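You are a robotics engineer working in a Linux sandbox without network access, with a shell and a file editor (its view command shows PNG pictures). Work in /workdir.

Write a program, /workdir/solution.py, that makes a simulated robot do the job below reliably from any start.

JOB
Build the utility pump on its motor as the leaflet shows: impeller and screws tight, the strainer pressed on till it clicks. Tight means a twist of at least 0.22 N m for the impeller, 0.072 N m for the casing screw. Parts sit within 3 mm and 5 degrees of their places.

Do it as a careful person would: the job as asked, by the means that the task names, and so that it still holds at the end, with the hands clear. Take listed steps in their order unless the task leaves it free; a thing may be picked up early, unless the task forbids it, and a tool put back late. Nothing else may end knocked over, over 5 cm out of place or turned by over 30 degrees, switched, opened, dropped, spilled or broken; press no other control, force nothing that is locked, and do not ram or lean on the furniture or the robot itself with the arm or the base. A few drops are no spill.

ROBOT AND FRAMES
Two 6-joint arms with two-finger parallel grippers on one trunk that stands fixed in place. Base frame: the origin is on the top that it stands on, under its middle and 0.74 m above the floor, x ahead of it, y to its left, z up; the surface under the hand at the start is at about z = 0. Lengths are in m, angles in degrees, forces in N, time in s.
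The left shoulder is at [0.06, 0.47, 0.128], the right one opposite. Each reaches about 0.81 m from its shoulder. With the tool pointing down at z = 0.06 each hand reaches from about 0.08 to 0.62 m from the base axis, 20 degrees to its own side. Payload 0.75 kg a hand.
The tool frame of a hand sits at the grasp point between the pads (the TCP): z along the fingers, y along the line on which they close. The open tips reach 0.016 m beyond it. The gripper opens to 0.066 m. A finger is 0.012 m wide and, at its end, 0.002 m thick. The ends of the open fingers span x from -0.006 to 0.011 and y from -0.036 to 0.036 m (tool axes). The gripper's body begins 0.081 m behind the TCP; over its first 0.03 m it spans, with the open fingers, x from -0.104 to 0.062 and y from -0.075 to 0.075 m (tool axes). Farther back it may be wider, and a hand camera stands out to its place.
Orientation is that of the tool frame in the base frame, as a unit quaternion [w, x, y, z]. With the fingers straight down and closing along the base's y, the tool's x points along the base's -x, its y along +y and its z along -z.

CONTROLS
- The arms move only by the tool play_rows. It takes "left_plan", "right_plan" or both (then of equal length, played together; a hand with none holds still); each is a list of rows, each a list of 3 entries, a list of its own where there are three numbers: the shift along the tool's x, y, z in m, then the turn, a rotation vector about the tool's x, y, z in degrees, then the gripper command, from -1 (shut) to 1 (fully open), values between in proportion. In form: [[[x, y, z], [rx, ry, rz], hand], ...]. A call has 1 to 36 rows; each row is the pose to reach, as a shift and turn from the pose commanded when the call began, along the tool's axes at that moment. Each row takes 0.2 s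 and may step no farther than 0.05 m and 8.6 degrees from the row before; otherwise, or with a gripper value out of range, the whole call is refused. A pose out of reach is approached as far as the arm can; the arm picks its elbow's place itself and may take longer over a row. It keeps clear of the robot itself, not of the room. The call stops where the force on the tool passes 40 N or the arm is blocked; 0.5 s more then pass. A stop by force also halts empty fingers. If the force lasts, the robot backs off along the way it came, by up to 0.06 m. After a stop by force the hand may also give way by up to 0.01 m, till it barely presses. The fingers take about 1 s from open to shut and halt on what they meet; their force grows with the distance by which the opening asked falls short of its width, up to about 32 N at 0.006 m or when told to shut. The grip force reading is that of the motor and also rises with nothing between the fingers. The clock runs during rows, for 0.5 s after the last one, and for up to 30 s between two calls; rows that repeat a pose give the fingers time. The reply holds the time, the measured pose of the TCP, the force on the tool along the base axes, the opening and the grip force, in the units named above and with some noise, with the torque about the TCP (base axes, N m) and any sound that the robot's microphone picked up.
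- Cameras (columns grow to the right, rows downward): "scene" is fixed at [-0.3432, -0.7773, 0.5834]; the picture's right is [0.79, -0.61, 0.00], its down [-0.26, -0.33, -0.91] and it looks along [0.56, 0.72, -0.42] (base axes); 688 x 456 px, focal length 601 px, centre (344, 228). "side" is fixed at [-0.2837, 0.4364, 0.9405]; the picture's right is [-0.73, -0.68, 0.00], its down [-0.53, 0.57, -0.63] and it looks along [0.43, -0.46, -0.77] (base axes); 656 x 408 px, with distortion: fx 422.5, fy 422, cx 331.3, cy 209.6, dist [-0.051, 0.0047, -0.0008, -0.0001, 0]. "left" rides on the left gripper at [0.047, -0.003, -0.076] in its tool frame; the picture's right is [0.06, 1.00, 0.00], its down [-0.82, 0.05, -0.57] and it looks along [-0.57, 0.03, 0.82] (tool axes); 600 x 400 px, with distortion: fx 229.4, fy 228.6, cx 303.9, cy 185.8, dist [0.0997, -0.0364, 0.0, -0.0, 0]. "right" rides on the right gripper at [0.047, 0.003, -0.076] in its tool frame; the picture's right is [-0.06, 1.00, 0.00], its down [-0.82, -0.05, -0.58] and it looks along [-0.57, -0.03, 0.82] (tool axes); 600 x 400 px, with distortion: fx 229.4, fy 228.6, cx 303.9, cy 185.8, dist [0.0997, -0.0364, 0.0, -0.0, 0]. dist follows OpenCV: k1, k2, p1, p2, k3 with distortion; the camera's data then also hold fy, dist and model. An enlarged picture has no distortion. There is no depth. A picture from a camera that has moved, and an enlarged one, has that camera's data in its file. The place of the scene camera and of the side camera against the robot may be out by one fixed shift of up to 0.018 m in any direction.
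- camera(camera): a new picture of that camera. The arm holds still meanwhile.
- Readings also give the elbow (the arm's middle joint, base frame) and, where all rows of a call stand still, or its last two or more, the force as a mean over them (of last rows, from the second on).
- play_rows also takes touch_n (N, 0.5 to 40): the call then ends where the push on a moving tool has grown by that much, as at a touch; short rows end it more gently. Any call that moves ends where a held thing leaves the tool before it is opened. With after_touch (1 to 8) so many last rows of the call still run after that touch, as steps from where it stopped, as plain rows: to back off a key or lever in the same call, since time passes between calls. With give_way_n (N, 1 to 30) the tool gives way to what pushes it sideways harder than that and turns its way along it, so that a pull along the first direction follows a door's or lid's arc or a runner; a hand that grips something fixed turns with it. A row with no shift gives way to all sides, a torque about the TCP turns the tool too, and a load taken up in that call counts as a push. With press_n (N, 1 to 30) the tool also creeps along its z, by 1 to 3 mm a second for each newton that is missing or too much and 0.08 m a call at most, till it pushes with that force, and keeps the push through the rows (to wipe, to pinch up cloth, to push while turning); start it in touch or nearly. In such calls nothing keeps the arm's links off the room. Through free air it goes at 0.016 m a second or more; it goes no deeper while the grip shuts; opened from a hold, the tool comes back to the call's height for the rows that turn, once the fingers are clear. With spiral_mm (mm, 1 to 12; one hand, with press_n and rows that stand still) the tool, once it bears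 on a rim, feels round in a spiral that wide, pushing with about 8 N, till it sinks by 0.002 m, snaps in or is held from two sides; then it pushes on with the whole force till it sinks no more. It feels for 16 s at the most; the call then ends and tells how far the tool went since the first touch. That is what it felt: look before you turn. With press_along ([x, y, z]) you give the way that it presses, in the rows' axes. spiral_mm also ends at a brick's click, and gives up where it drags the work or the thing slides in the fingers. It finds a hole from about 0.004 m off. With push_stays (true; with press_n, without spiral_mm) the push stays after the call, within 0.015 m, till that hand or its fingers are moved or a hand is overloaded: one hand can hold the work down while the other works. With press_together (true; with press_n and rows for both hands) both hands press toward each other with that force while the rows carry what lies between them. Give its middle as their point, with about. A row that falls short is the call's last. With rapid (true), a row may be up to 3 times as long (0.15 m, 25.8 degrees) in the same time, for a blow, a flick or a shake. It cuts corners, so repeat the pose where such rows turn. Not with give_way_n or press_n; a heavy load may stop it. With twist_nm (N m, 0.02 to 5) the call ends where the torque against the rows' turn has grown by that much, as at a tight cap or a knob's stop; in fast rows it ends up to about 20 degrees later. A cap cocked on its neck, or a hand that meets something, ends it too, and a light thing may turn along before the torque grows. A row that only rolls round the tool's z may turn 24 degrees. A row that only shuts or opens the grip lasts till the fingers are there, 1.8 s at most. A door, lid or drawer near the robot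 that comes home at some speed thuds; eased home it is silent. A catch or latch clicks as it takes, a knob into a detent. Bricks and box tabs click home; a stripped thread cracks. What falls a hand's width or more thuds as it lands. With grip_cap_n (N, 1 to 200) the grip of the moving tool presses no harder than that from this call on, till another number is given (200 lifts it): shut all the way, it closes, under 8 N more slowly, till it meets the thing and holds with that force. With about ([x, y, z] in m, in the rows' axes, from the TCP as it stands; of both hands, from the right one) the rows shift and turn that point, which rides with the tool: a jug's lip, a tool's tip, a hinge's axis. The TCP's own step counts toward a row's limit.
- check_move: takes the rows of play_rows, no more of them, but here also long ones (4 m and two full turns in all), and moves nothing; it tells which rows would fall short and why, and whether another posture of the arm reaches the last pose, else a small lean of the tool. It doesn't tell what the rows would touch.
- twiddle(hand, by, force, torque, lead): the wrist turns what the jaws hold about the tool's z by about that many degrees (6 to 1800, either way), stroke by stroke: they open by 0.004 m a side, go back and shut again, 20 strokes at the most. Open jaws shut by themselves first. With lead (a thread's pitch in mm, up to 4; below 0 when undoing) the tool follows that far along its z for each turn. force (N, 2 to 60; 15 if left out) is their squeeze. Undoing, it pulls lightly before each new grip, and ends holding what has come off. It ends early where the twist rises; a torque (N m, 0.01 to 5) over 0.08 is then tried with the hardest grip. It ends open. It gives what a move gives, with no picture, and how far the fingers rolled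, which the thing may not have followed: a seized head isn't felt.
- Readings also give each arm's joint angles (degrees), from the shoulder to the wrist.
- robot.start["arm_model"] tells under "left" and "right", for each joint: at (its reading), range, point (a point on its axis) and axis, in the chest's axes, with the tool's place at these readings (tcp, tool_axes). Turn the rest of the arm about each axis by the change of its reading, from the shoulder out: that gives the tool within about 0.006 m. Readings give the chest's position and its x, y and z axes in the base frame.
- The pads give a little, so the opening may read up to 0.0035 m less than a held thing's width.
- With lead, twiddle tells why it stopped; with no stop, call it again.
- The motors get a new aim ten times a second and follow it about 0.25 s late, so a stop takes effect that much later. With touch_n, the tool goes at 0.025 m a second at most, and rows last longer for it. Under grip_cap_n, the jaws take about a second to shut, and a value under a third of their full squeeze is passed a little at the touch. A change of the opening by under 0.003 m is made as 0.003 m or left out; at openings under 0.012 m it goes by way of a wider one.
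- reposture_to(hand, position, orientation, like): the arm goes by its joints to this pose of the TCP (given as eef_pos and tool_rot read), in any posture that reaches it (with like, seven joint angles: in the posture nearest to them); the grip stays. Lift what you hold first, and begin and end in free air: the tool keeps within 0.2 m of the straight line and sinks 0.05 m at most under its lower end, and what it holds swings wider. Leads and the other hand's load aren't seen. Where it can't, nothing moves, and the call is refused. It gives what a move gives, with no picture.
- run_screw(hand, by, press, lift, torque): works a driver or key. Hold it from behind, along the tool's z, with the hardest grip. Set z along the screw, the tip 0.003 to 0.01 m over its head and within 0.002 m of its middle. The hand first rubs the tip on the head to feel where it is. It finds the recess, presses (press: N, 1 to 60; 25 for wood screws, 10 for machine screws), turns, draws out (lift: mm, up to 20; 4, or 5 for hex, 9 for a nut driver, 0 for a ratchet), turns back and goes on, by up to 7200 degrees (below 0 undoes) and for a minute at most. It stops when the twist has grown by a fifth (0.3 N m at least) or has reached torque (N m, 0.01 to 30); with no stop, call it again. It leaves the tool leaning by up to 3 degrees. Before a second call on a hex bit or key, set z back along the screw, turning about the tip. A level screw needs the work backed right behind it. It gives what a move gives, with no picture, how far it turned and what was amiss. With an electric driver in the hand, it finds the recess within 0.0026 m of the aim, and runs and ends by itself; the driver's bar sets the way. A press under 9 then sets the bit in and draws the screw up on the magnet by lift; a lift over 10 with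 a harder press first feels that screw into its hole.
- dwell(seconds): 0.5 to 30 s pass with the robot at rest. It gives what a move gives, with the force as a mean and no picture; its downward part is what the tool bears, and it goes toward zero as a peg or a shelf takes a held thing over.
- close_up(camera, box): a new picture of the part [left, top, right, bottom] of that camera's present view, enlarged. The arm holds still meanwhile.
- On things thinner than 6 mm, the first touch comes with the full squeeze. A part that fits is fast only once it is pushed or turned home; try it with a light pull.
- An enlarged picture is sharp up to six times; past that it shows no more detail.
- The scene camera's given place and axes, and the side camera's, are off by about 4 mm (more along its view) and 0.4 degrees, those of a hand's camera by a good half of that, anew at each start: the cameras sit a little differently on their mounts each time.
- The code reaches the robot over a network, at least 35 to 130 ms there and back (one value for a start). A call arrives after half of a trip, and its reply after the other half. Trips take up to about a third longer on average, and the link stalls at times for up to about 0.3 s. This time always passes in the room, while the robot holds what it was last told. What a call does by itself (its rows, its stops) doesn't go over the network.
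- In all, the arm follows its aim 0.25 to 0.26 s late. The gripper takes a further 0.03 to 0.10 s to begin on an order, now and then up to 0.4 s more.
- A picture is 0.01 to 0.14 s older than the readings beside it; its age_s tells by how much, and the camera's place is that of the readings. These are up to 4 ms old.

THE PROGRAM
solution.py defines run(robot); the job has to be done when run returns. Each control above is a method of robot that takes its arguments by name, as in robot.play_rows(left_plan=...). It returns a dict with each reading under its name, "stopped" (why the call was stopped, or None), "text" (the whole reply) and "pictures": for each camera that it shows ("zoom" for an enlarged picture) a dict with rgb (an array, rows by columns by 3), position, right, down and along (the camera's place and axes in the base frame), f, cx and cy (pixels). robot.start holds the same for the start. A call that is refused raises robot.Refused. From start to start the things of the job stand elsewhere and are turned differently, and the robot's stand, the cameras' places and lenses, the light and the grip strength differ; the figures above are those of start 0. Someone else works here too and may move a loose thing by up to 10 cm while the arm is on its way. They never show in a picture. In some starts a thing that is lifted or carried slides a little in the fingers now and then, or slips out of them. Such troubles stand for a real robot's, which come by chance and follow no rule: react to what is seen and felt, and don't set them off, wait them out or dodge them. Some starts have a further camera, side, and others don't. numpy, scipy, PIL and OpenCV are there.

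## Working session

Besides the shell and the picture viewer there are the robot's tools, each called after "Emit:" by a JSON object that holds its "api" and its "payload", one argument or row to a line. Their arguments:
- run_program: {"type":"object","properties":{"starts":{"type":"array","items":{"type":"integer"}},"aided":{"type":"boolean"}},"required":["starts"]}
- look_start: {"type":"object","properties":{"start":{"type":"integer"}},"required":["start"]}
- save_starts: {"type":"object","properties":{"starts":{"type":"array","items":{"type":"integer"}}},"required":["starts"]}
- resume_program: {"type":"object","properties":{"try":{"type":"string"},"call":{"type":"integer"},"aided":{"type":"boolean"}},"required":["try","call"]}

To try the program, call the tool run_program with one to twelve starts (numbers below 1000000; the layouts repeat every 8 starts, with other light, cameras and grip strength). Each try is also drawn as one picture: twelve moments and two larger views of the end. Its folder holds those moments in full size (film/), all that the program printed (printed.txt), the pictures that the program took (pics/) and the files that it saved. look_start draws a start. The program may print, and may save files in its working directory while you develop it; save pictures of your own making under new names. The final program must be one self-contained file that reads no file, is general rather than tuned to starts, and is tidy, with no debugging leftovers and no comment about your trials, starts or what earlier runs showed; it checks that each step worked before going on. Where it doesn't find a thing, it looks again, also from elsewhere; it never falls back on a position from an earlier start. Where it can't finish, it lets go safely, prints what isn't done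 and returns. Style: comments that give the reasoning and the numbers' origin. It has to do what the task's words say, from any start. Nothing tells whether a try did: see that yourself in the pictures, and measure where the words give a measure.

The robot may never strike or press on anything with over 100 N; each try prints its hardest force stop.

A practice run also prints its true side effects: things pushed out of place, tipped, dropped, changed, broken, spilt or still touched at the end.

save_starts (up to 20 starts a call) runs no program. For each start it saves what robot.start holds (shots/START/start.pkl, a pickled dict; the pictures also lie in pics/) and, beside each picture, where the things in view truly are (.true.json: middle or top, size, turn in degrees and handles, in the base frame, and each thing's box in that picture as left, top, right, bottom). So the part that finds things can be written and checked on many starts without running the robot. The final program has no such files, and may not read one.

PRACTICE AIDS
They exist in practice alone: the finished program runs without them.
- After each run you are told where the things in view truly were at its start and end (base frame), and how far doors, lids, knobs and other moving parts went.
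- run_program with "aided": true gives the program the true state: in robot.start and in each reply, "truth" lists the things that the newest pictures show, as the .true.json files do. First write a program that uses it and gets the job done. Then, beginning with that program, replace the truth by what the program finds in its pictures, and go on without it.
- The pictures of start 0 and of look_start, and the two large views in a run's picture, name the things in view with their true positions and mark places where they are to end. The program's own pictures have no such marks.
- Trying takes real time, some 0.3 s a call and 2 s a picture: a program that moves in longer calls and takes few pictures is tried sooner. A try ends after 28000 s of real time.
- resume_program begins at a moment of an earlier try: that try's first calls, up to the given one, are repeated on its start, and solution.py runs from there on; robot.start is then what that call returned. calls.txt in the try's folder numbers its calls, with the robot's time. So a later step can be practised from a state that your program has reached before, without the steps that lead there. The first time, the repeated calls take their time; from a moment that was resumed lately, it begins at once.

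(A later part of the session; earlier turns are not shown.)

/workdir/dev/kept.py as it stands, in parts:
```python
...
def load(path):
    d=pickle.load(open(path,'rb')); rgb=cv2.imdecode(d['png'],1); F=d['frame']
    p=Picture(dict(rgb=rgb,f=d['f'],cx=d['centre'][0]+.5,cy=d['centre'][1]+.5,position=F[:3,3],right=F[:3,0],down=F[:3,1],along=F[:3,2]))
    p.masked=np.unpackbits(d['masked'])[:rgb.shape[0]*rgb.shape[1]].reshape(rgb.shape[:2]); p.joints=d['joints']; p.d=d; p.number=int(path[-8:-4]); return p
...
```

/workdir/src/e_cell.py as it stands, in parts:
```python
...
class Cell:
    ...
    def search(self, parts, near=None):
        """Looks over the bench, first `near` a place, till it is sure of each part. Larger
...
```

```bash
cd /workdir; cat src/b_vision.py src/d_parts.py src/a_log.py
```

```text
from a_geom import *  # BUILD-DROP
from a_log import log, remarks, keep_picture, keep_move, show  # BUILD-DROP


# ---------------------------------------------------------------------------------------
# Seeing: the outline of a part of known shape is laid over the edges in a picture.
# Edges, unlike colours, stay where they are when the light changes.
# ---------------------------------------------------------------------------------------

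class Shape:
    """What a part looks like, in mm in its own frame (z up its axis).

    tubes   (x, y, inner radius, outer radius, bottom, top): solids that hide edges
    boxes   (x0, x1, y0, y1, z0, z1): likewise
    circles (x, y, z, radius) and lines (from, to): edges that show
    sides   (x, y, radius, bottom, top): round walls, whose outline moves with the eye
    """

    def __init__(self, tubes=(), boxes=(), circles=(), lines=(), sides=()):
        self.tubes = np.reshape(tubes, (-1, 6)) * MM
        self.boxes = np.reshape(boxes, (-1, 3, 2)) * MM
        self.circles = np.reshape(circles, (-1, 4)) * MM
        self.lines = np.reshape(lines, (-1, 2, 3)) * MM
        self.sides = np.reshape(sides, (-1, 5)) * MM

    def __add__(self, other):
        both = Shape()
        for name, rows in vars(self).items():
            setattr(both, name, np.concatenate([rows, getattr(other, name)]))
        return both

    def hides(self, points, eye):
        """Which points are hidden from the eye. Solids shrink by 0.15 mm, or each would
        hide its own edges."""
        slack = 0.15 * MM
        ray = eye - points
        ray[np.abs(ray) < 1e-9] = 1e-9
        hidden = np.zeros(len(points), bool)
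        flat = np.sum(ray[:, :2] ** 2, 1)
        for x, y, inner, outer, bottom, top in self.tubes:
            ends = (np.array([[bottom + slack], [top - slack]]) - points[:, 2]) / ray[:, 2]
            first, last = np.maximum(ends.min(0), 0), np.minimum(ends.max(0), 1)
            start = points[:, :2] - (x, y)
            nearest = np.clip(-np.sum(start * ray[:, :2], 1) / flat, first, last)
            out = [np.hypot(*(start + t[:, None] * ray[:, :2]).T) for t in (first, last, nearest)]
            hidden |= ((first < last) & (out[2] < outer - slack)
                       & (np.maximum(out[0], out[1]) > inner + slack))
        for box in self.boxes:
            ends = ((box + (slack, -slack))[None] - points[:, :, None]) / ray[:, :, None]
            hidden |= np.maximum(ends.min(2).max(1), 0) < np.minimum(ends.max(2).min(1), 1)
        return hidden

    def edges(self, eye, spacing):
        """Points on the edges that the eye sees, with their directions."""
        points, ways = [], []
        for x, y, z, radius in self.circles:
            angle = np.linspace(0, 2 * np.pi, max(12, int(2 * np.pi * radius / spacing)), False)
            cos, sin = np.cos(angle), np.sin(angle)
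            points.append(np.c_[x + radius * cos, y + radius * sin, z + 0 * cos])
            ways.append(np.c_[-sin, cos, 0 * cos])
        lines = list(self.lines)
        for x, y, radius, bottom, top in self.sides:
            toward = eye[:2] - (x, y)
            half = np.degrees(np.arccos(min(1, radius / max(np.linalg.norm(toward), 1e-9))))
            for side in (-half, half):
                foot = polar(radius, bearing(toward) + side) + (x, y, 0)
                lines.append((foot + bottom * UP, foot + top * UP))
        for start, end in lines:
            count = max(1, int(np.linalg.norm(end - start) / spacing))
            points.append(start + np.outer((np.arange(count) + 0.5) / count, end - start))
            ways.append(np.tile(unit(end - start), (count, 1)))
        points, ways = np.concatenate(points), np.concatenate(ways)
        seen = ~self.hides(points, eye)
        return points[seen], ways[seen]


class Picture:
    """An undistorted picture. `frame` is the camera's pose (x right, y down, z ahead)."""

    def __init__(self, data):
        self.rgb = np.asarray(data["rgb"])
        self.f, self.centre = data["f"], np.array([data["cx"], data["cy"]]) - 0.5
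        axes = np.column_stack([data["right"], data["down"], data["along"]])
        self.frame = pose(Rotation.from_matrix(axes).as_matrix(), data["position"])
        self.size = np.array(self.rgb.shape[1::-1])
        self.masked = np.zeros(self.rgb.shape[:2], np.uint8)
        # On a log scale an edge between two blacks counts like one between two whites.
        self.tone = np.log(self.rgb.astype(np.float32) + 20)
        self._slopes = {}

    def pixel(self, points):
        """Where points given in the camera's frame show."""
        return self.centre + self.f * points[..., :2] / np.maximum(points[..., 2:], 1e-6)

    def ray(self, pixels):
        flat = (np.asarray(pixels, float) - self.centre) / self.f
        return np.concatenate([flat, np.ones_like(flat[..., :1])], -1)

    def shows(self, pixels, border=3):
        inside = np.all((pixels > border) & (pixels < self.size - 1 - border), -1)
        column, row = np.clip(np.rint(pixels), 0, self.size - 1).astype(int).T
        return inside & (self.masked[row, column] == 0)

    def slopes(self, blur):
        """The tone's gradients along columns and rows, and the level that grain gives them."""
        if blur not in self._slopes:
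            soft = cv2.GaussianBlur(self.tone, (0, 0), blur)
            along = [cv2.Scharr(soft, -1, *way, scale=1 / 32) for way in ((1, 0), (0, 1))]
            power = np.mean(along[0][::3, ::3] ** 2 + along[1][::3, ::3] ** 2, -1)
            grain = np.sqrt(np.median(np.append(power[self.masked[::3, ::3] == 0], 0)))
            self._slopes[blur] = (*along, float(grain) + 0.001 / blur)
        return self._slopes[blur]

    def edge_field(self, blur):
        """Per pixel, an edge's direction as a doubled angle, of length 1 where it is clear."""
        dx, dy, grain = self.slopes(blur)
        xx, yy, xy = np.mean(dx * dx, -1), np.mean(dy * dy, -1), np.mean(dx * dy, -1)
        field = np.dstack([xx - yy, 2 * xy]) / (xx + yy + (3 * grain) ** 2)[..., None]
        field[self.masked > 0] = 0
        return field

    def overhead(self, scale, low, high):
        """The bench between two corners as the same eye would see it looking straight down."""
        eye = self.frame[:3, 3]
        low, high = np.maximum(low, eye[:2] - 1.2 * eye[2]), np.minimum(high, eye[:2] + 1.2 * eye[2])
        columns, rows = ((np.array(high) - low) / scale).astype(int)
        axes = np.diag([1.0, -1.0, -1.0])
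        f, cx, cy = eye[2] / scale, (eye[0] - low[0]) / scale, (high[1] - eye[1]) / scale
        own = np.array([[self.f, 0, self.centre[0]], [0, self.f, self.centre[1]], [0, 0, 1]])
        back = own @ self.frame[:3, :3].T @ axes @ np.array([[1, 0, 0.5 - cx], [0, 1, 0.5 - cy], [0, 0, f]])
        flags = cv2.INTER_LINEAR | cv2.WARP_INVERSE_MAP
        rgb = cv2.warpPerspective(self.rgb, back, (columns, rows), flags=flags, borderMode=cv2.BORDER_REPLICATE)
        result = Picture(dict(rgb=rgb, f=f, cx=cx, cy=cy, position=eye, right=axes[0], down=axes[1], along=axes[2]))
        result.masked = cv2.warpPerspective(self.masked, back, (columns, rows), flags=flags, borderValue=1)
        result.masked[np.tensordot(back[2, :2], np.indices((rows, columns))[::-1], 1) + back[2, 2] <= 0] = 1
        return result

    def colour(self, place, points):
        """The median log colour at some points of a place, or None if few of them show."""
        pixels = self.pixel(carry(inverse(self.frame) @ place, points))
        columns, rows = np.rint(pixels[self.shows(pixels)]).astype(int).T
        return np.median(self.tone[rows, columns], 0) if len(rows) > len(points) / 4 else None

    def outline(self, shape, place, screens=(), anywhere=False):
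        """Points 3 pixels apart on the edges of a shape at `place` (in the camera's frame),
        but for those behind screens, which are (shape, place) pairs."""
        distance = max(np.linalg.norm(place[:3, 3]), 0.08)
        points, ways = shape.edges(inverse(place)[:3, 3], 3 * distance / self.f)
        here = carry(place, points)
        pixels = self.pixel(here)
        along = self.pixel(here + 1e-5 * ways @ place[:3, :3].T) - pixels
        keep = (here[:, 2] > 0.02) & (anywhere | self.shows(pixels)) & (np.linalg.norm(along, axis=1) > 1e-9)
        for screen, at in screens:
            keep &= ~screen.hides(carry(inverse(at), here), inverse(at)[:3, 3])
        normals = unit(along[keep])[:, ::-1] * (1, -1)
        return points[keep], pixels[keep], normals

    def across(self, pixels, normals, reach, blur):
        """For each outline point, how far along its normal the likeliest edge lies, and
        how clear that is (0 to 1)."""
        dx, dy, grain = self.slopes(blur)
        steps = np.arange(-np.ceil(reach) - 1, np.ceil(reach) + 1.1, 0.5, dtype=np.float32)
        grid = (pixels[:, None] + steps[:, None] * normals[:, None]).astype(np.float32)
        gx, gy = (cv2.remap(d, grid[..., 0], grid[..., 1], cv2.INTER_CUBIC) for d in (dx, dy))
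        nx, ny = normals[:, 0, None, None], normals[:, 1, None, None]
        power = np.mean((gx * nx + gy * ny) ** 2, -1)
        skew = np.mean((gx * ny - gy * nx) ** 2, -1)
        clear = (power / (power + 6 * skew + (3 * grain) ** 2))[:, 1:-1]
        before, at, after = (np.sqrt(power[:, i:len(steps) - 2 + i]) for i in range(3))
        merit = ((at >= before) & (at > after)) * clear * at ** 0.3
        best = np.argmax(merit * np.exp(-(steps[1:-1] / reach) ** 2), 1)
        pick = np.arange(len(pixels)), best
        bend = np.maximum(2 * at[pick] - before[pick] - after[pick], 1e-9)
        offsets = steps[1:-1][best] + np.clip(0.25 * (after[pick] - before[pick]) / bend, -0.5, 0.5)
        return offsets, clear[pick] * (merit[pick] > 0)


class Fit:
    """A shape's place, the share of its outline that lies on edges, and how many points."""

    def __init__(self, place, score, count, weight=None):
        self.place, self.score, self.count, self.weight = place, score, count, weight

    def merit(self):
        """A fit doesn't get better by hiding part of its outline."""
        return self.score * np.sqrt(self.count)


def fit(picture, shape, place, spread, screens=()):
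    """Draws a shape's outline onto the nearest edges by Gauss-Newton steps.

    spread: how far the shape may be from the given place, along and about its own axes
    (m, degrees); it holds what the picture leaves open, such as a ring's turn.
    """
    expected = place
    stiffness = np.diag(1 / np.r_[spread[:3], np.radians(spread[3:])] ** 2)
    score, count, weight = 0.0, 0, stiffness
    for reach in (10, 7, 5, 3, 2, 1.5, 1.5):  # in pixels
        points, pixels, normals = picture.outline(shape, place, screens)
        count = len(points)
        if count < 8:
            return Fit(place, 0.0, count, stiffness)
        offsets, clear = picture.across(pixels, normals, reach, 1.0 if reach < 5 else 1.6)
        targets = np.sum(pixels * normals, 1) + offsets
        for _ in range(3):
            here = carry(place, points)
            misses = targets - np.sum(picture.pixel(here) * normals, 1)
            push = np.c_[normals, -np.sum(normals * here[:, :2], 1) / here[:, 2]]
            push = push * (picture.f / here[:, 2:]) @ place[:3, :3]
            rows = np.c_[push, np.cross(points, push)]
            # Neighbouring points err together, so each counts as good to 1.5 px only.
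            trust = clear * np.maximum(0, 1 - (misses / reach) ** 2) ** 2 / max(1.5, reach / 2) ** 2
            weight = rows.T @ (rows * trust[:, None]) + stiffness
            pull = rows.T @ (trust * misses) + stiffness @ gap(place, expected)
            place = nudge(place, np.linalg.solve(weight, pull))
        score = float(np.mean(clear * np.exp(-(misses / 1.0) ** 2)))
    return Fit(place, score, count, weight)


def slide_search(picture, shape, guesses, reach, screens=(), keep=4, blur=1.6):
    """Slides the outline of each guessed place over the picture by up to `reach` (m). Gives
    the best matches as (share of the outline on edges, the guess, the ray to its origin)."""
    depth = np.linalg.norm(guesses[0][:3, 3])
    span = int(min(reach * picture.f / depth, picture.size.max()) / 2) + 1
    field = cv2.GaussianBlur(picture.edge_field(blur), (0, 0), 1.2)[::2, ::2]
    height, width = field.shape[:2]
    found = []
    for place in guesses:
        _, pixels, normals = picture.outline(shape, place, screens, anywhere=reach > 1)
        if len(pixels) < 8:
            continue
        cells = np.rint(pixels / 2).astype(int)
        low, size = cells.min(0), np.ptp(cells, axis=0) + 1
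        stencil = np.zeros((*size[::-1], 2), np.float32)
        np.add.at(stencil, tuple((cells - low).T[::-1]),
                  np.c_[normals[:, 0] ** 2 - normals[:, 1] ** 2, 2 * normals.prod(1)])
        padded = np.pad(field, ((size[1], size[1]), (size[0], size[0]), (0, 0)))
        first = np.maximum(low - span, -size) if reach < 1 else -size
        last = np.minimum(low + span, (width, height)) if reach < 1 else np.array([width, height])
        window = padded[first[1] + size[1]:last[1] + 2 * size[1], first[0] + size[0]:last[0] + 2 * size[0]]
        match = cv2.matchTemplate(window, stencil, cv2.TM_CCORR) / (len(pixels) + 10)
        for _ in range(2 if len(guesses) > 1 else keep):
            _, value, _, at = cv2.minMaxLoc(match)
            found.append((value, place, picture.ray(picture.pixel(place[:3, 3]) + 2 * (at + first - low))))
            cv2.circle(match, at, 3 if reach < 1 else int(size.min() / 3) + 2, -1.0, -1)
    found.sort(key=lambda entry: -entry[0])
    return found[:keep]


def leeway(sideways, up, tilt, turn=0.1):
    """A spread for fit(), from mm and degrees."""
    return sideways * MM, sideways * MM, up * MM, tilt, tilt, turn


def locate(picture, shape, guesses, reach, spread, screens=(), level=True):
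    """The best fit of a shape within `reach` of some guessed places, all in the base frame.

    With `level`, a match that lies to one side stays at the height of its guess. With a
    reach of 0, the first guess is only refined.
    """
    eye = inverse(picture.frame)
    starts, screens = [eye @ guess for guess in guesses], [(screen, eye @ at) for screen, at in screens]
    best = fit(picture, shape, starts[0], spread, screens)
    for _, place, ray in slide_search(picture, shape, starts, reach, screens, 4, 2.0) if reach else ():
        axis = place[:3, 2] if level else unit(place[:3, 3])
        moved = pose(place[:3, :3], ray * (place[:3, 3] @ axis) / (ray @ axis))
        best = max(best, fit(picture, shape, moved, spread, screens), key=Fit.merit)
    show(picture, [(shape, best.place, screens)], "%.2f %d" % (best.score, best.count))  # BUILD-DROP
    best.place = picture.frame @ best.place
    log("    locate %.2f %d" % (best.score, best.count), gap(guesses[0], best.place)[:3] / MM, np.degrees(gap(guesses[0], best.place)[3:]))  # BUILD-DROP
    return best


def nearer_and_farther(picture, place, share):
    """A place at several distances along the camera's line of sight, 2 % apart."""
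    sight = place[:3, 3] - picture.frame[:3, 3]
    return [shift(*sight * more) @ place for more in sorted(np.arange(-share, share + 0.01, 0.02), key=abs)]


def best_turn(picture, shape, place):
    """Turns a shape about its axis to where most of its outline lies on edges. Two of three
    ears match at a wrong turn too, so the likeliest few are fitted and compared."""
    field = cv2.GaussianBlur(picture.edge_field(1.2), (0, 0), 1.5)
    sums = []
    for turn in range(360):
        _, pixels, normals = picture.outline(shape, inverse(picture.frame) @ place @ turn_z(turn))
        columns, rows = np.rint(pixels).astype(int).T
        doubled = np.c_[normals[:, 0] ** 2 - normals[:, 1] ** 2, 2 * normals.prod(1)]
        sums.append(np.sum(field[rows, columns] * doubled) / (len(pixels) + 20))
    peaks = [turn for turn in np.argsort(sums)[::-1] if sums[turn] >= np.take(sums, turn + np.arange(-6, 7), mode="wrap").max()]
    return max((locate(picture, shape, [place @ turn_z(turn)], 0, leeway(0.2, 0.2, 0.1, 2)) for turn in peaks[:5]),
               key=Fit.merit).place
from c_arm import *  # BUILD-DROP


# ---------------------------------------------------------------------------------------
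# The parts, in mm. Their sizes were measured by fitting these shapes to close pictures
# taken from several sides. Each frame has its origin in the middle of the part's foot.
# ---------------------------------------------------------------------------------------

class Part:
    """A thing on the bench: how to know it, and how much room it takes.

    outline, top  its edges as they show from straight above, and their height
    face, tint    a ring (radius, z) on it, and a test of that ring's colour against the bench's
    turns         the turns worth trying, for a part that isn't round
    key           edges that tell the turn of a part that is nearly round
    rests         how high its foot stands above the bench
    stands_in     what holds it upright there
    bulk          the radius that takes in all that sticks out of it
    view          the middle (z) and size of a picture that takes it in
    """

    def __init__(self, name, shape, radius, height, outline=None, top=None, face=(0, 0), tint=None,
                 turns=(0,), key=None, rests=0, stands_in=None, bulk=None, view=None):
        self.name, self.shape, self.outline, self.tint = name, shape, outline, tint
        self.turns, self.key, self.stands_in = turns, key, stands_in
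        self.radius, self.height, self.rests = radius * MM, height * MM, rests * MM
        self.top, self.bulk = (top or height) * MM, (bulk or radius) * MM
        self.middle, self.size = np.array(view or (height / 2, 2.4 * radius + 13)) * MM
        self.face = np.array([polar(face[0], degrees, face[1]) for degrees in range(0, 360, 10)]) * MM
        self.around = np.array([polar(radius * 1.2 + 12, degrees, -rests) for degrees in range(0, 360, 10)]) * MM

    def looks_right(self, picture, place):
        """Tests how much brighter, redder and yellower than the bench it is, in log units."""
        own, bench = picture.colour(place, self.face), picture.colour(place, self.around)
        if own is None or bench is None:
            return False
        red, green, blue = own - bench
        return self.tint is None or self.tint(green, red - green, green - blue)


def round_shape(circles, tubes=(), sides=()):
    """A shape about one axis, from (z, radius), (inner, outer, bottom, top) and (radius, bottom, top)."""
    return Shape(tubes=[(0, 0, *row) for row in tubes], circles=[(0, 0, *row) for row in circles],
                 sides=[(0, 0, *row) for row in sides])


def rings(*radii):
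    return round_shape([(0, radius) for radius in radii])


def block_shape(length, width, top):
    corners = [(length / 2 * a, width / 2 * b) for a, b in ((1, 1), (-1, 1), (-1, -1), (1, -1))]
    rims = [((*corners[i - 1], z), (*corners[i], z)) for i in range(4) for z in (0, top)]
    return Shape(boxes=[(-length / 2, length / 2, -width / 2, width / 2, 0, top)],
                 lines=rims + [((*corner, 0), (*corner, top)) for corner in corners])


def vanes(z):
    """The top edges of the impeller's eight vanes, from their bearings at six radii."""
    radii = (10.2, 13.25, 16.3, 19.35, 22.4, 26.5)
    edges = ((12.2, 19.6, 27.7, 36.2, 44.9, 56.7), (-6.8, 5.0, 15.9, 26.3, 36.5, 49.9))
    return Shape(lines=[[polar(radii[i], edge[i] + turn, z) for i in (piece, piece + 1)]
                        for turn in range(0, 360, 45) for edge in edges for piece in range(5)])


def handle_ring(z, half):
    """A section of the driver's handle: a superellipse of power 2.7, a little wider along y."""
    turns = np.radians(np.arange(7.5, 370, 15))
    circle = np.c_[np.cos(turns), np.sin(turns)]
    points = np.c_[half * np.sign(circle) * np.abs(circle) ** (2 / 2.71) * (0.939, 1), z + 0 * turns]
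    return Shape(lines=np.stack([points[:-1], points[1:]], 1))


def is_black(bright, red, yellow):
    return bright < -0.3 and abs(red) < 0.25


# The motor's origin is on top of its flange, with x toward the back ear. The ears aren't
# evenly spaced, so the casing fits in one way only.
EARS = [polar(60, degrees)[:2] for degrees in (0, 125, -125)]
MOTOR_EARS = Shape(tubes=[(*ear, 0, 7.1, -14, 0) for ear in EARS] + [(0, 0, 0, 54.5, -14.2, 0)],
                   circles=[(*ear, z, r) for ear in EARS for z, r in ((-0.1, 7.1), (-0.6, 2.7))],
                   sides=[(*ear, 7.1, -14, 0) for ear in EARS])
MOTOR_BODY = round_shape(
    [(0, 54.45), (-14.2, 54.45), (8.95, 39.35), (8.95, 41.4), (27.5, 3), (1.9, 15.35), (1.9, 12.05)],
    [(39.35, 43.5, 0, 6), (39.35, 41.4, 0, 8.95), (0, 4, 0, 27.5), (12.05, 15.35, 0, 1.9), (0, 54.5, -14.2, 0)],
    [(4, 1, 20), (54.45, -14.2, 0)])
MOTOR = Part("motor", MOTOR_BODY + MOTOR_EARS, 54.5, 27.5, rings(54.5, 40.4), 4, (28, 0), key=MOTOR_EARS, rests=100)

SEAT = Part("seal seat", round_shape([(10, 10.83), (10, 5.33), (9.2, 4.5), (0.3, 11)],
                                     [(4.5, 11, 0, 9.2), (5.33, 10.83, 0, 10)], [(11, 1, 9)]),
            11, 10, rings(11, 5), face=(8, 10), tint=lambda bright, red, yellow: bright > 0.1 and abs(red) < 0.2)

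SEAL = Part("shaft seal", round_shape([(11, 9.39), (11, 5.22), (10.2, 4.38), (8.5, 9.5), (0.3, 9.5)],
                                      [(4.38, 9.5, 0, 10.2), (5.22, 9.39, 0, 11)], [(9.5, 1, 10)]),
            9.5, 11, rings(9.5), face=(7.3, 11), tint=is_black)

IMPELLER = Part("impeller", vanes(10.85) + round_shape([(0, 28), (1.75, 28), (11.25, 7.5), (11.25, 4.3)],
                                                       [(0, 28, 0, 1.75), (4.3, 7.5, 0, 11.7), (22, 23, 0, 8)]),
                28, 12, vanes(0), 10.85, (17, 6), lambda bright, red, yellow: yellow > 0.05 and red < 0.25,
                turns=range(0, 45, 5), view=(6, 72))

# The gasket is round, so its turn is taken to be that of the two rails that it lies on.
RAILS = Shape(lines=[((-54.6, y, 0), (54.6, y, 0)) for y in (-29.7, -22, 22, 29.7)])
GASKET = Part("gasket", round_shape([(z, r) for z in (0, 3.6) for r in (43.4, 49)], [(43.4, 49, 0, 3.6)]),
              49, 3.6, rings(43.4, 49), 3, (46.2, 3), lambda bright, red, yellow: red > 0.3, key=RAILS, rests=14)

CASING_EARS = Shape(tubes=[(*ear, 0, 7.4, 0, 35.2) for ear in EARS] + [(0, 0, 0, 50, 0, 35.6)],
                    circles=[(*ear, z, r) for ear in EARS for z, r in ((35.2, 7.4), (35.2, 2.84), (0, 7.4))],
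                    sides=[(*ear, 7.4, 0, 35.2) for ear in EARS])
OUTLET = Shape(tubes=[(*polar(r, -55)[:2], 0, 14, 6, 33) for r in (52, 62, 72)])
CASING = Part("casing", CASING_EARS + OUTLET + round_shape(
    [(35.3, 50), (0, 50), (49.5, 13.9), (49.5, 18.8), (35.7, 18.8)], [(13.9, 18.8, 35.6, 49.5)],
    [(50, 0, 35.6), (18.8, 35.6, 49.5)]),
    50, 50, rings(50), 35.6, (35, 35.6), is_black, key=CASING_EARS, bulk=80, view=(28, 140))
# The top of one of the casing's ears, with the chamfer that leads into its hole.
EAR_TOP = round_shape([(0, 7.5), (0, 3.8), (-0.9, 2.88)], [(3.8, 7.5, -50, 0), (2.88, 7.5, -50, -0.9)], [(7.5, -30, 0)])

STRAINER = Part("strainer", round_shape([(0, 26), (24, 25.1), (22.5, 26), (7, 26)],
                                        [(0, 26, 0, 22.5), (0, 25.1, 0, 24)], [(26, 0, 22.5)]),
                26, 24, rings(25.5), face=(15, 24), tint=lambda bright, red, yellow: max(abs(red), abs(yellow)) < 0.15)

HOLDER_HOLES = (-40, 0, 40)
HOLDER = Part("screw holder", block_shape(125, 40, 24) + Shape(circles=[(x, 0, 24, 3) for x in HOLDER_HOLES]),
              62, 24, block_shape(125, 40, 0.01), face=(14, 24), tint=lambda bright, red, yellow: abs(red) < 0.2,
              turns=range(0, 180, 5), view=(24, 130))
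SHANK = 45 * MM
SCREW = Part("screw", round_shape([(45, 4.5), (47.8, 4.5), (49.1, 3.6), (49.1, 2.88), (0.3, 2.53)],
                                  [(0, 2.53, 0, 45), (0, 4.5, 45, 47.8), (0, 3.6, 47.8, 49.1)],
                                  [(2.53, 1, 45), (4.5, 45, 47.8)]),
             4.5, 49.1, rests=4, stands_in=HOLDER, view=(27, 40))

STAND = Part("driver's stand", block_shape(60, 60, 36) + round_shape([(36, 3.74)]), 42, 36, turns=range(0, 90, 5))
# The driver's handle shows where its colours meet and at its collar. Its bit is a
# four-pointed star whose blades lie square to the handle's flats.
STAR = [polar(1.0 if corner % 2 else 2.65, 45 * corner, 1.3) for corner in range(9)]
DRIVER = Part("screwdriver", handle_ring(89.25, 16.83) + handle_ring(57.1, 13.15) + handle_ring(48.07, 14.02)
              + Shape(lines=list(zip(STAR, STAR[1:])))
              + round_shape([(15.4, 3)], [(0, 15.6, 70, 88), (0, 14.5, 89.5, 93), (0, 11, 93, 97), (0, 13.6, 63, 70),
                                          (0, 12, 50, 63), (0, 13, 46.5, 47.5), (0, 2.9, 12, 44)], [(3, 4, 42)]),
              17, 99, handle_ring(0, 17), 90, (8, 96), lambda bright, red, yellow: yellow > 0.45,
              turns=range(0, 180, 10), rests=5, stands_in=STAND, view=(42, 65))
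import os, sys, time, pickle, numpy as np, cv2
np.set_printoptions(precision=2, suppress=True, linewidth=220)
STATE = dict(n=0, robot=None, t0=time.time(), pics=0)
def log(*a):
    with open(STATE.get('file', 'log.txt'), 'a') as f: print('[%d %.0fs]' % (STATE['n'], STATE.get('t', 0)), *a, file=f)
def remarks(r):
    return [l for l in r['text'].split('\n') if l and not l.startswith(('left_', 'right_', 'chest', 't:', 'stops so far', 'left joints', 'right joints'))]
class Spy:
    """counts calls"""
    def __init__(s, robot):
        s.r = robot; s.start = robot.start; s.Refused = robot.Refused; s.truth = robot.start.get('truth'); STATE['robot'] = s
    def __getattr__(s, k):
        f = getattr(s.r, k)
        def g(**kw):
            r = f(**kw); STATE['n'] += 1
            if 't' in r: STATE['t'] = r['t']
            if r.get('truth'): s.truth = r['truth']
            if k not in ('close_up', 'camera') and remarks(r) and remarks(r) != ['every row is in reach']: log(k, remarks(r))
            return r
        return g
def keep_picture(arm, picture):
    picture.number = STATE['n']
    os.makedirs('kept', exist_ok=True)
    pickle.dump(dict(hand=arm.name, joints=picture.joints, frame=picture.frame, mount=arm.mount, opening=arm.opening, f=picture.f, centre=picture.centre,
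                     values=arm.calibration.values.copy(), png=cv2.imencode('.png', picture.rgb)[1], masked=np.packbits(picture.masked)), open('kept/%04d.pkl' % STATE['n'], 'wb'))
def show(picture, items, tag=''):
    from dbg import draw
    os.makedirs('seen', exist_ok=True)
    im = np.ascontiguousarray(draw(picture, items, flip=True))
    cv2.putText(im, '%s %s' % (getattr(picture, 'number', ''), tag), (5, 18), 0, 0.55, (255, 0, 255), 2)
    STATE['pics'] += 1
    cv2.imwrite('seen/%04d_%03d.jpg' % (getattr(picture, 'number', 0), STATE['pics']), im[..., ::-1], [1, 90])
def keep_move(arm, piece):
    with open('moves.txt', 'a') as f:
        print(STATE['n'], arm.name, len(piece), *('%.3f' % v for v in np.degrees(np.r_[arm.aim, arm.joints])), '%.4f' % arm.opening, *arm.force, *arm.torque, file=f)
```

```bash
cd /workdir; cat dev/st.sh dev/kp.py dev/sess.py; ls runs/047_start33 | head -30; grep -v -e calibration -e '  land' -e identify -e locate -e check_move runs/047_start33/log.txt | awk '/STEP 12/,/STEP 13/' | cut -c1-150 | head -90
```

```text
#!/bin/bash
# summary of a run: dev/st.sh 046
for d in /workdir/runs/$1_*; do echo "## $(basename $d) $(grep -c . $d/log.txt) $(grep -e '=== ' $d/log.txt | tail -1 | cut -c1-70)"; grep -h -e TROUBLE -e STOPPED -e Error $d/log.txt | cut -c1-${2:-170} | head -${3:-8}; done
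import sys; sys.path[:0]=['/workdir/src','/workdir/dev']
import pickle,glob
from g_job import *
import b_vision,e_cell,f_hands,g_job,c_arm,a_log
a_log.STATE['file']='/tmp/kp.log'
for m in (b_vision,): m.show=lambda *a,**k:None
def kept(run,n):
    d=pickle.load(open(glob.glob('/workdir/runs/%s*/kept/%04d.pkl'%(run,n))[0],'rb'))
    F=d['frame']
    p=Picture(dict(rgb=cv2.imdecode(d['png'],1),f=d['f'],cx=d['centre'][0]+.5,cy=d['centre'][1]+.5,position=F[:3,3],right=F[:3,0],down=F[:3,1],along=F[:3,2]))
    p.masked=np.unpackbits(d['masked'])[:p.masked.size].reshape(p.masked.shape); p.d=d; p.number=n
    return p
def motor_of(d):
    x,y,z,t=d['values'][36:]; return pose(spin(UP*t),(x,y,z))
import sys; sys.path[:0]=['/workdir/src','/workdir/dev']
import pickle,os,glob,importlib,copyreg
from a_log import *
import d_parts
def _part(n): return getattr(d_parts,{'MOTOR_TOP':'MOTOR'}.get(n,n))
def _red(p): return _part,([k for k,v in vars(d_parts).items() if v is p][0],)
copyreg.pickle(d_parts.Part,_red)
def save(c,tag,**extra):
    robots=[a.robot for a in c.arms]
    for a in c.arms: a.robot=None
    pickle.dump((c,STATE['n'],extra),open('ck_%s.pkl'%tag,'wb')); log('CHECKPOINT',tag,'call',STATE['n'])
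    for a,r in zip(c.arms,robots): a.robot=r
def restore(robot,run,tag):
    c,n,extra=pickle.load(open(glob.glob('/workdir/runs/%s*/ck_%s.pkl'%(run,tag))[0],'rb')); STATE['n']=n
    for a in c.arms: a.robot=robot; a.note(robot.start)
    return c
def truth(robot,name):
    import numpy as np
    return [(np.array(t['centre']),t['yaw'],t['tilt']) for t in robot.truth if t['name']==name]
calls.txt
ck_s0.pkl
ck_s1.pkl
ck_s10.pkl
ck_s11.pkl
ck_s12.pkl
ck_s13.pkl
ck_s2.pkl
ck_s3.pkl
ck_s4.pkl
ck_s5.pkl
ck_s6.pkl
ck_s7.pkl
ck_s8.pkl
ck_s9.pkl
film
film.png
kept
log.txt
moves.txt
pics
printed.txt
seen
solution.py
[738 934s] === STEP 12 tighten the screws and put the screwdriver back cpu 48
[802 998s] approach screwdriver right lean 0 turn 22
[812 1011s] shut 33.3 [-0.1  -0.35  0.8 ] [1.59 2.63 4.17]
[815 1015s] held screwdriver 0.69 [ 3.54  0.19 82.11] [-2.51 -0.17] open 33.3
[817 1021s] tighten 0 lean 5
[822 1025s] held screwdriver 0.64 [ 3.46  0.05 82.05] [-2.47 -0.09] open 33.3
[822 1025s] screw 0 0.63 [-0.11 -0.27] head 40.91
[829 1036s] pressed [-1.28 -0.54 -4.1 ] [ 0.1 -1.3  0.6] free [0.14 0.11 0.08]
[831 1042s] play_rows ['stopped in row 14 (right hand): the torque grew by the amount asked; the commanded pose is now the measured one']
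[831 1042s] STOPPED [  0.42  -0.95   0.24   0.01   0.24 161.55] [ 0.1 -2.  -1.2]
[833 1044s]   twist [0.07] roll -24.6
[834 1045s]   twist [0.12] roll -22.6
[836 1047s]   twist [0.24 0.13] roll -20.6
[839 1049s]   twist [0.25 0.18 0.13] roll -18.6
[840 1050s]   twist [0.05] roll -16.6
[841 1050s]   twist [0.13] roll -14.6
[842 1051s]   twist [0.13] roll -12.6
[843 1052s]   twist [0.08] roll -10.6
[844 1053s]   twist [0.08] roll -8.6
[845 1054s]   twist [0.14] roll -6.6
[846 1054s]   twist [0.1] roll -4.6
[847 1055s]   twist [0.1] roll -2.6
[848 1056s]   twist [0.09] roll -0.6
[849 1057s]   twist [0.08] roll 1.4
[850 1058s]   twist [0.06] roll 3.4
[850 1058s] rolled 3 [-4.08 -2.96 -3.26] [ 1.4  1.3 -2.3] 0.06 False
[857 1065s] held screwdriver 0.68 [-0.54 -0.39 81.85] [0.53 0.26] open 33.0
[857 1065s] screw 0 0.65 [ 0.13 -0.64] head 40.92
[862 1073s] pressed [-0.68 -0.09 -4.56] [ 5.9 13.  11.8] free [0.13 0.08 0.1 ]
[864 1076s] play_rows ['stopped in row 8 (right hand): the torque grew by the amount asked; the commanded pose is now the measured one']
[864 1076s] STOPPED [  0.34  -0.2   -0.79   0.13   0.8  212.32] [-1.6 -2.4 -1.4]
[866 1078s]   twist [0.11] roll -75.3
[867 1079s]   twist [0.14] roll -73.3
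[868 1080s]   twist [0.1] roll -71.3
[869 1081s]   twist [0.05] roll -69.3
[870 1081s]   twist [0.08] roll -67.3
[871 1082s]   twist [0.08] roll -65.3
[872 1083s]   twist [0.09] roll -63.3
[873 1084s]   twist [0.07] roll -61.3
[874 1084s]   twist [0.09] roll -59.3
[875 1085s]   twist [0.06] roll -57.3
[876 1086s]   twist [0.07] roll -55.3
[877 1087s]   twist [0.08] roll -53.3
[878 1088s]   twist [0.08] roll -51.3
[879 1088s]   twist [0.1] roll -49.3
[880 1089s]   twist [0.1] roll -47.3
[880 1089s] rolled -47 [-2.72  0.86 -1.47] [ 4.8 10.5  4.3] 0.10 False
[887 1096s] held screwdriver 0.70 [-0.54 -0.3  81.84] [0.52 0.19] open 32.7
[887 1096s] screw 0 0.62 [-0.17 -0.53] head 40.93
[892 1104s] pressed [-0.41  0.21 -4.79] [ 5.5 12.1 12. ] free [0.07 0.08 0.06]
[894 1107s] play_rows ['stopped in row 10 (right hand): the torque grew by the amount asked; the commanded pose is now the measured one']
[894 1107s] STOPPED [  0.39  -0.53  -0.06  -0.01   0.32 204.88] [-0.7 -1.9  0.1]
[896 1109s]   twist [0.1] roll -67.9
[897 1110s]   twist [0.14] roll -65.9
[898 1111s]   twist [0.09] roll -63.9
[899 1112s]   twist [0.07] roll -61.9
[900 1112s]   twist [0.09] roll -59.9
[901 1113s]   twist [0.13] roll -57.9
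[902 1114s]   twist [0.04] roll -55.9
[903 1114s]   twist [0.09] roll -53.9
[904 1115s]   twist [0.08] roll -51.9
[905 1116s]   twist [0.09] roll -49.9
[906 1117s]   twist [0.09] roll -47.9
[907 1118s]   twist [-0.] roll -45.9
[908 1118s]   twist [0.08] roll -43.9
[909 1119s]   twist [0.07] roll -41.9
[910 1120s]   twist [0.09] roll -39.9
[910 1120s] rolled -40 [-2.35 -1.44 -2.2 ] [-0.9 -3.4 -2.5] 0.09 False
[917 1127s] held screwdriver 0.70 [-0.62 -0.32 81.78] [0.58 0.21] open 32.7
[917 1127s] screw 0 0.62 [ 0.32 -0.62] head 40.93
[923 1136s] pressed [-1.24 -0.27 -4.36] [-1.2 -4.6  0.1] free [0.17 0.09 0.1 ]
[925 1142s] play_rows ['stopped in row 22 (right hand): the torque grew by the amount asked; the commanded pose is now the measured one']
[925 1142s] STOPPED [  0.26  -0.61  -0.52   0.04   0.43 102.94] [0.3 0.1 0.8]
[927 1144s]   twist [0.07] roll 34.1
[928 1145s]   twist [0.1] roll 36.1
[929 1146s]   twist [0.07] roll 38.1
[930 1147s]   twist [0.06] roll 40.1
[931 1148s]   twist [0.08] roll 42.1
[932 1148s]   twist [0.08] roll 44.1
[933 1149s]   twist [0.11] roll 46.1
[934 1150s]   twist [0.1] roll 48.1
[935 1151s]   twist [0.12] roll 50.1
[936 1152s]   twist [0.11] roll 52.1
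[937 1152s]   twist [0.11] roll 54.1
[938 1153s]   twist [0.07] roll 56.1
[939 1154s]   twist [0.1] roll 58.1
[940 1155s]   twist [0.15] roll 60.1
[941 1156s]   twist [0.08] roll 62.1
[941 1156s] rolled 62 [-1.94 -1.   -2.89] [-2.1 -7.9 -7.3] 0.08 False
[948 1163s] held screwdriver 0.67 [-1.7  -0.38 81.68] [1.38 0.25] open 32.7
```

```bash
cd /workdir; cat > dev/tt.py <<'E'
import sys,re,glob
for d in sys.argv[1:]:
    d=glob.glob('/workdir/runs/%s*'%d)[0]; print('##',d[-11:]); on=False; tw=[]; line=''
    for l in open(d+'/log.txt'):
        if 'STEP 12' in l: on=True
        if 'STEP 13' in l: break
        if not on: continue
        n=l.split()[0][1:]
        if 'held screwdriver' in l: line=n+' h'+re.sub(r'\s+',' ',l[l.index('[',3):l.index('open')])
        elif re.search(r'\] screw \d',l): line+=' head '+l.split()[-1]
        elif 'pressed' in l: line+=' P'+re.sub(r'\s+',' ',l[l.index('[',3):l.index(']',14)+1]); tw=[]
        elif '  twist' in l:
            v=[float(x) for x in l[l.index('[',3)+1:l.index('] roll')].split()]; tw.append(sum(v)/len(v))
        elif 'rolled' in l: print(line,'R',l.split()[3],'max %.2f n%d'%(max(tw or [0]),len(tw)),l.split()[-1]); line=''
        elif 'tighten' in l or 'TROUBLE' in l: print(l.strip()[:110])
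E
python3 dev/tt.py 047_start33 047_start38 | cut -c1-130
```

```text
## 047_start33
[738 934s] === STEP 12 tighten the screws and put the screwdriver back cpu 48
[817 1021s] tighten 0 lean 5
822 h[ 3.46 0.05 82.05] [-2.47 -0.09]  head 40.91 P[-1.28 -0.54 -4.1 ] R 3 max 0.19 n15 False
857 h[-0.54 -0.39 81.85] [0.53 0.26]  head 40.92 P[-0.68 -0.09 -4.56] R -47 max 0.14 n15 False
887 h[-0.54 -0.3 81.84] [0.52 0.19]  head 40.93 P[-0.41 0.21 -4.79] R -40 max 0.14 n15 False
917 h[-0.62 -0.32 81.78] [0.58 0.21]  head 40.93 P[-1.24 -0.27 -4.36] R 62 max 0.15 n15 False
948 h[-1.7 -0.38 81.68] [1.38 0.25]  head 40.93 P[-0.77 0.02 -4.63] R -130 max 0.31 n4 True
[969 1188s] tighten 1 lean 11
974 h[-1.05 -0.12 81.66] [0.96 0.07]  head 41.10 P[-0.58 0.18 -4.79] R -1 max 0.13 n15 False
1006 h[-1.28 0.01 81.57] [ 1.2 -0.03]  head 41.09 P[-0.51 0.06 -4.84] R -67 max 0.13 n15 False
1039 h[-1.01 0.02 81.58] [ 1. -0.03]  head 41.09 P[-0.51 0.6 -4.64] R -82 max 0.28 n3 True
[1061 1292s] tighten 2 lean 0
1066 h[-1.07 0.06 81.54] [ 1.04 -0.07]  head 41.07 P[-0.6 -0.96 -4.46] R 39 max 0.22 n15 False
1100 h[-1.39 0.01 81.5 ] [ 1.28 -0.04]  head 41.08 P[-0.88 -0.61 -4.85] R -33 max 0.13 n15 False
1130 h[-1.4 0.01 81.48] [ 1.29 -0.03]  head 41.08 P[-0.37 -0.64 -4.81] R -18 max 0.13 n15 False
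1161 h[-1.44 -0.01 81.46] [ 1.31 -0.02]  head 41.08 P[-1.17 -0.86 -5.32] R -125 max 0.31 n3 True
[1181 1420s] tighten 0 lean 6
1186 h[-1.13 -0.04 81.46] [ 1.09 -0. ]  head 40.93 P[-0.76 -0.15 -5.13] R -100 max 0.13 n15 False
1215 h[-0.15 0.51 81.36] [ 0.64 -0.39]  head 40.92 P[-0.55 0.12 -4.71] R -115 max 0.44 n4 True
[1236 1478s] tighten 1 lean 10
1241 h[ 0.64 0.77 81.31] [ 0.22 -0.57]  head 41.08 P[-0.69 -0.41 -5. ] R -48 max 0.14 n15 False
1274 h[ 0.82 0.63 81.28] [ 0.09 -0.47]  head 41.07 P[-1.61 -0.49 -5.08] R 50 max 0.13 n15 False
1306 h[-1.78 -0.12 81.1 ] [2.02 0.09]  head 41.05 P[-0.54 -0.04 -4.58] R -33 max 0.14 n15 False
1339 h[-1.73 -0.21 81.08] [1.99 0.15]  head 41.04 P[-0.54 0.1 -4.68] R -25 max 0.21 n15 False
1371 h[-1.5 -0.01 81.04] [ 1.86 -0.01]  head 41.03 P[-0.27 -0.48 -4.43] R -108 max 0.11 n15 False
1404 h[-1.43 -0.05 80.98] [1.86 0.03]  head 41.04 P[-0.7 -0.07 -4.87] R -99 max 0.12 n15 False
1434 h[-2.18 -0.08 80.87] [2.53 0.06]  head 41.04 P[-0.84 0.09 -4.77] R -92 max 0.14 n15 False
1467 h[ 1.27 0.94 80.89] [ 0.01 -0.72]  head 41.03 P[-0.56 0.03 -4.84] R -113 max 0.54 n2 True
## 047_start38
[727 960s] === STEP 12 tighten the screws and put the screwdriver back cpu 52
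[748 992s] tighten 0 lean 5
753 h[-1.32 -0.28 81.83] [0.23 0.3 ]  head 41.04 P[-0.75 0.02 -4.28] R 135 max 0.00 n0 False
765 h[-2.44 -0.31 81.76] [1.07 0.32]  head 40.57 P[-0.92 0.31 -3.81] R 135 max 0.00 n0 False
781 h[-2.46 -0.16 81.74] [1.09 0.22]  head 40.12 P[-0.81 0.07 -3.74] R -9 max 0.16 n15 False
811 h[-2.22 -0.23 81.72] [0.9 0.27]  head 40.12 P[-0.41 -0.06 -3.89] R -92 max 0.15 n15 False
842 h[ 0.65 -0.04 77.36] [-1.53 0.13]  head 40.12 P[-0.73 0.2 -3.86] R -81 max 0.14 n15 False
872 h[ 1.13 -0.09 77.34] [-1.9 0.17]  head 40.13 P[-0.37 0.15 -3.94] R -93 max 0.39 n4 True
[892 1168s] tighten 1 lean 9
[897 1172s] TROUBLE tighten the screws and put the screwdriver back the screwdriver has shifted in the fingers
[962 1254s] tighten 1 lean 9
967 h[ 4.96 -0.14 82.15] [-2.82 0.22]  head 40.88 P[-0.4 0.28 -4.02] R 135 max 0.00 n0 False
979 h[-0.08 -0.13 81.93] [0.94 0.21]  head 40.40 P[-0.39 -0.05 -4.4 ] R 51 max 0.16 n15 False
1010 h[-1.7 -0.15 81.75] [2.15 0.22]  head 40.39 P[-0.82 0.03 -3.59] R 135 max 0.00 n0 False
1022 h[-2.48 -0.03 81.65] [2.73 0.13]  head 40.10 P[-0.6 0.06 -3.5 ] R -30 max 0.14 n15 False
1051 h[-2.15 -0.05 81.61] [2.5 0.15]  head 40.09 P[-0.26 0.4 -4.16] R -130 max 0.42 n4 True
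[1071 1399s] tighten 2 lean 0
1076 h[-1.63 0.14 81.56] [2.38 0.02]  head 40.64 P[-0.63 -0.21 -3.7 ] R -39 max 0.24 n2 True
[1093 1428s] tighten 0 lean 5
1098 h[-1.57 0.07 81.55] [2.33 0.06]  head 40.14 P[-0.33 -0.5 -3.82] R -61 max 0.14 n15 False
1131 h[-1.33 -0.02 81.56] [2.15 0.13]  head 40.14 P[-0.81 0.08 -3.71] R -52 max 0.19 n15 False
1164 h[ 0.17 0.16 77.91] [ 1.3 -0.02]  head 40.13 P[-0.42 0.25 -3.77] R -43 max 0.18 n15 False
1197 h[-0.08 -0.1 77.83] [1.93 0.21]  head 40.14 P[-0.88 0.28 -3.72] R -37 max 0.16 n15 False
1226 h[-0.58 -0.04 77.66] [2.5 0.15]  head 40.15 P[-0.28 0.13 -3.81] R -26 max 0.15 n15 False
1255 h[-0.64 -0.28 77.46] [2.49 0.35]  head 40.15 P[-0.95 0.24 -3.75] R -51 max 0.26 n4 True
[1276 1636s] tighten 1 lean 9
1281 h[-1.41 -0.61 77.32] [3.17 0.62]  head 40.09 P[-0.39 -0.04 -3.71] R -122 max 0.26 n3 True
```

```bash
cd /workdir; grep -h "TRUTH casing screw" runs/047_start33/log.txt runs/047_start38/log.txt | cut -c1-130; grep -l crack runs/*/log.txt | head; grep -h -o "heard[^']*" runs/047*/log.txt | sort | uniq -c; python3 - <<'E'
import json,glob
f=glob.glob('/workdir/shots/3/pics/*right*.true.json')[0]
d=json.load(open(f)); d=d if isinstance(d,list) else d.get('things',d)
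print([t for t in d if 'screw' in t['name']][:2])
E
```

```text
[490 568s]    TRUTH casing screw [142. -19. 124.] -115.0 0 [0.099, 0.148]
[490 568s]    TRUTH casing screw [142.  79. 124.] -90.0 0 [0.099, 0.148]
[490 568s]    TRUTH casing screw [236.  30. 124.] -96.0 0 [0.099, 0.148]
[738 934s]    TRUTH casing screw [142. -19. 120.] -156.0 0 [0.095, 0.144]
[738 934s]    TRUTH casing screw [142.  79. 120.] 168.0 0 [0.095, 0.144]
[738 934s]    TRUTH casing screw [236.  30. 120.] 119.0 0 [0.095, 0.144]
[1501 1770s]    TRUTH casing screw [142. -19. 119.] 29.0 0 [0.095, 0.144]
[1501 1770s]    TRUTH casing screw [142.  79. 119.] 21.0 0 [0.095, 0.144]
[1501 1770s]    TRUTH casing screw [236.  30. 119.] 13.0 0 [0.095, 0.144]
[523 636s]    TRUTH casing screw [142. -19. 124.] -150.0 0 [0.099, 0.148]
[523 636s]    TRUTH casing screw [142.  79. 124.] -116.0 0 [0.099, 0.148]
[523 636s]    TRUTH casing screw [236.  30. 124.] -131.0 0 [0.099, 0.148]
[727 960s]    TRUTH casing screw [142. -19. 120.] 109.0 0 [0.095, 0.144]
[727 960s]    TRUTH casing screw [142.  79. 120.] -86.0 0 [0.095, 0.144]
[727 960s]    TRUTH casing screw [236.  30. 120.] -108.0 0 [0.095, 0.144]
[1332 1704s]    TRUTH casing screw [142. -19. 119.] 33.0 0 [0.095, 0.144]
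[1332 1704s]    TRUTH casing screw [142.  79. 119.] 27.0 0 [0.095, 0.144]
[1332 1704s]    TRUTH casing screw [236.  30. 119.] -52.0 0 [0.095, 0.144]
      1 heard: thud
[{'name': 'casing screw', 'centre': [0.041, -0.136, 0.029], 'size': [0.009, 0.009, 0.049], 'yaw': -55.0, 'tilt': 0, 'foot_top_z': [0.004, 0.053]}, {'name': 'casing screw', 'centre': [0.064, -0.169, 0.029], 'size': [0.009, 0.009, 0.049], 'yaw': -55.0, 'tilt': 0, 'foot_top_z': [0.004, 0.053]}]
```

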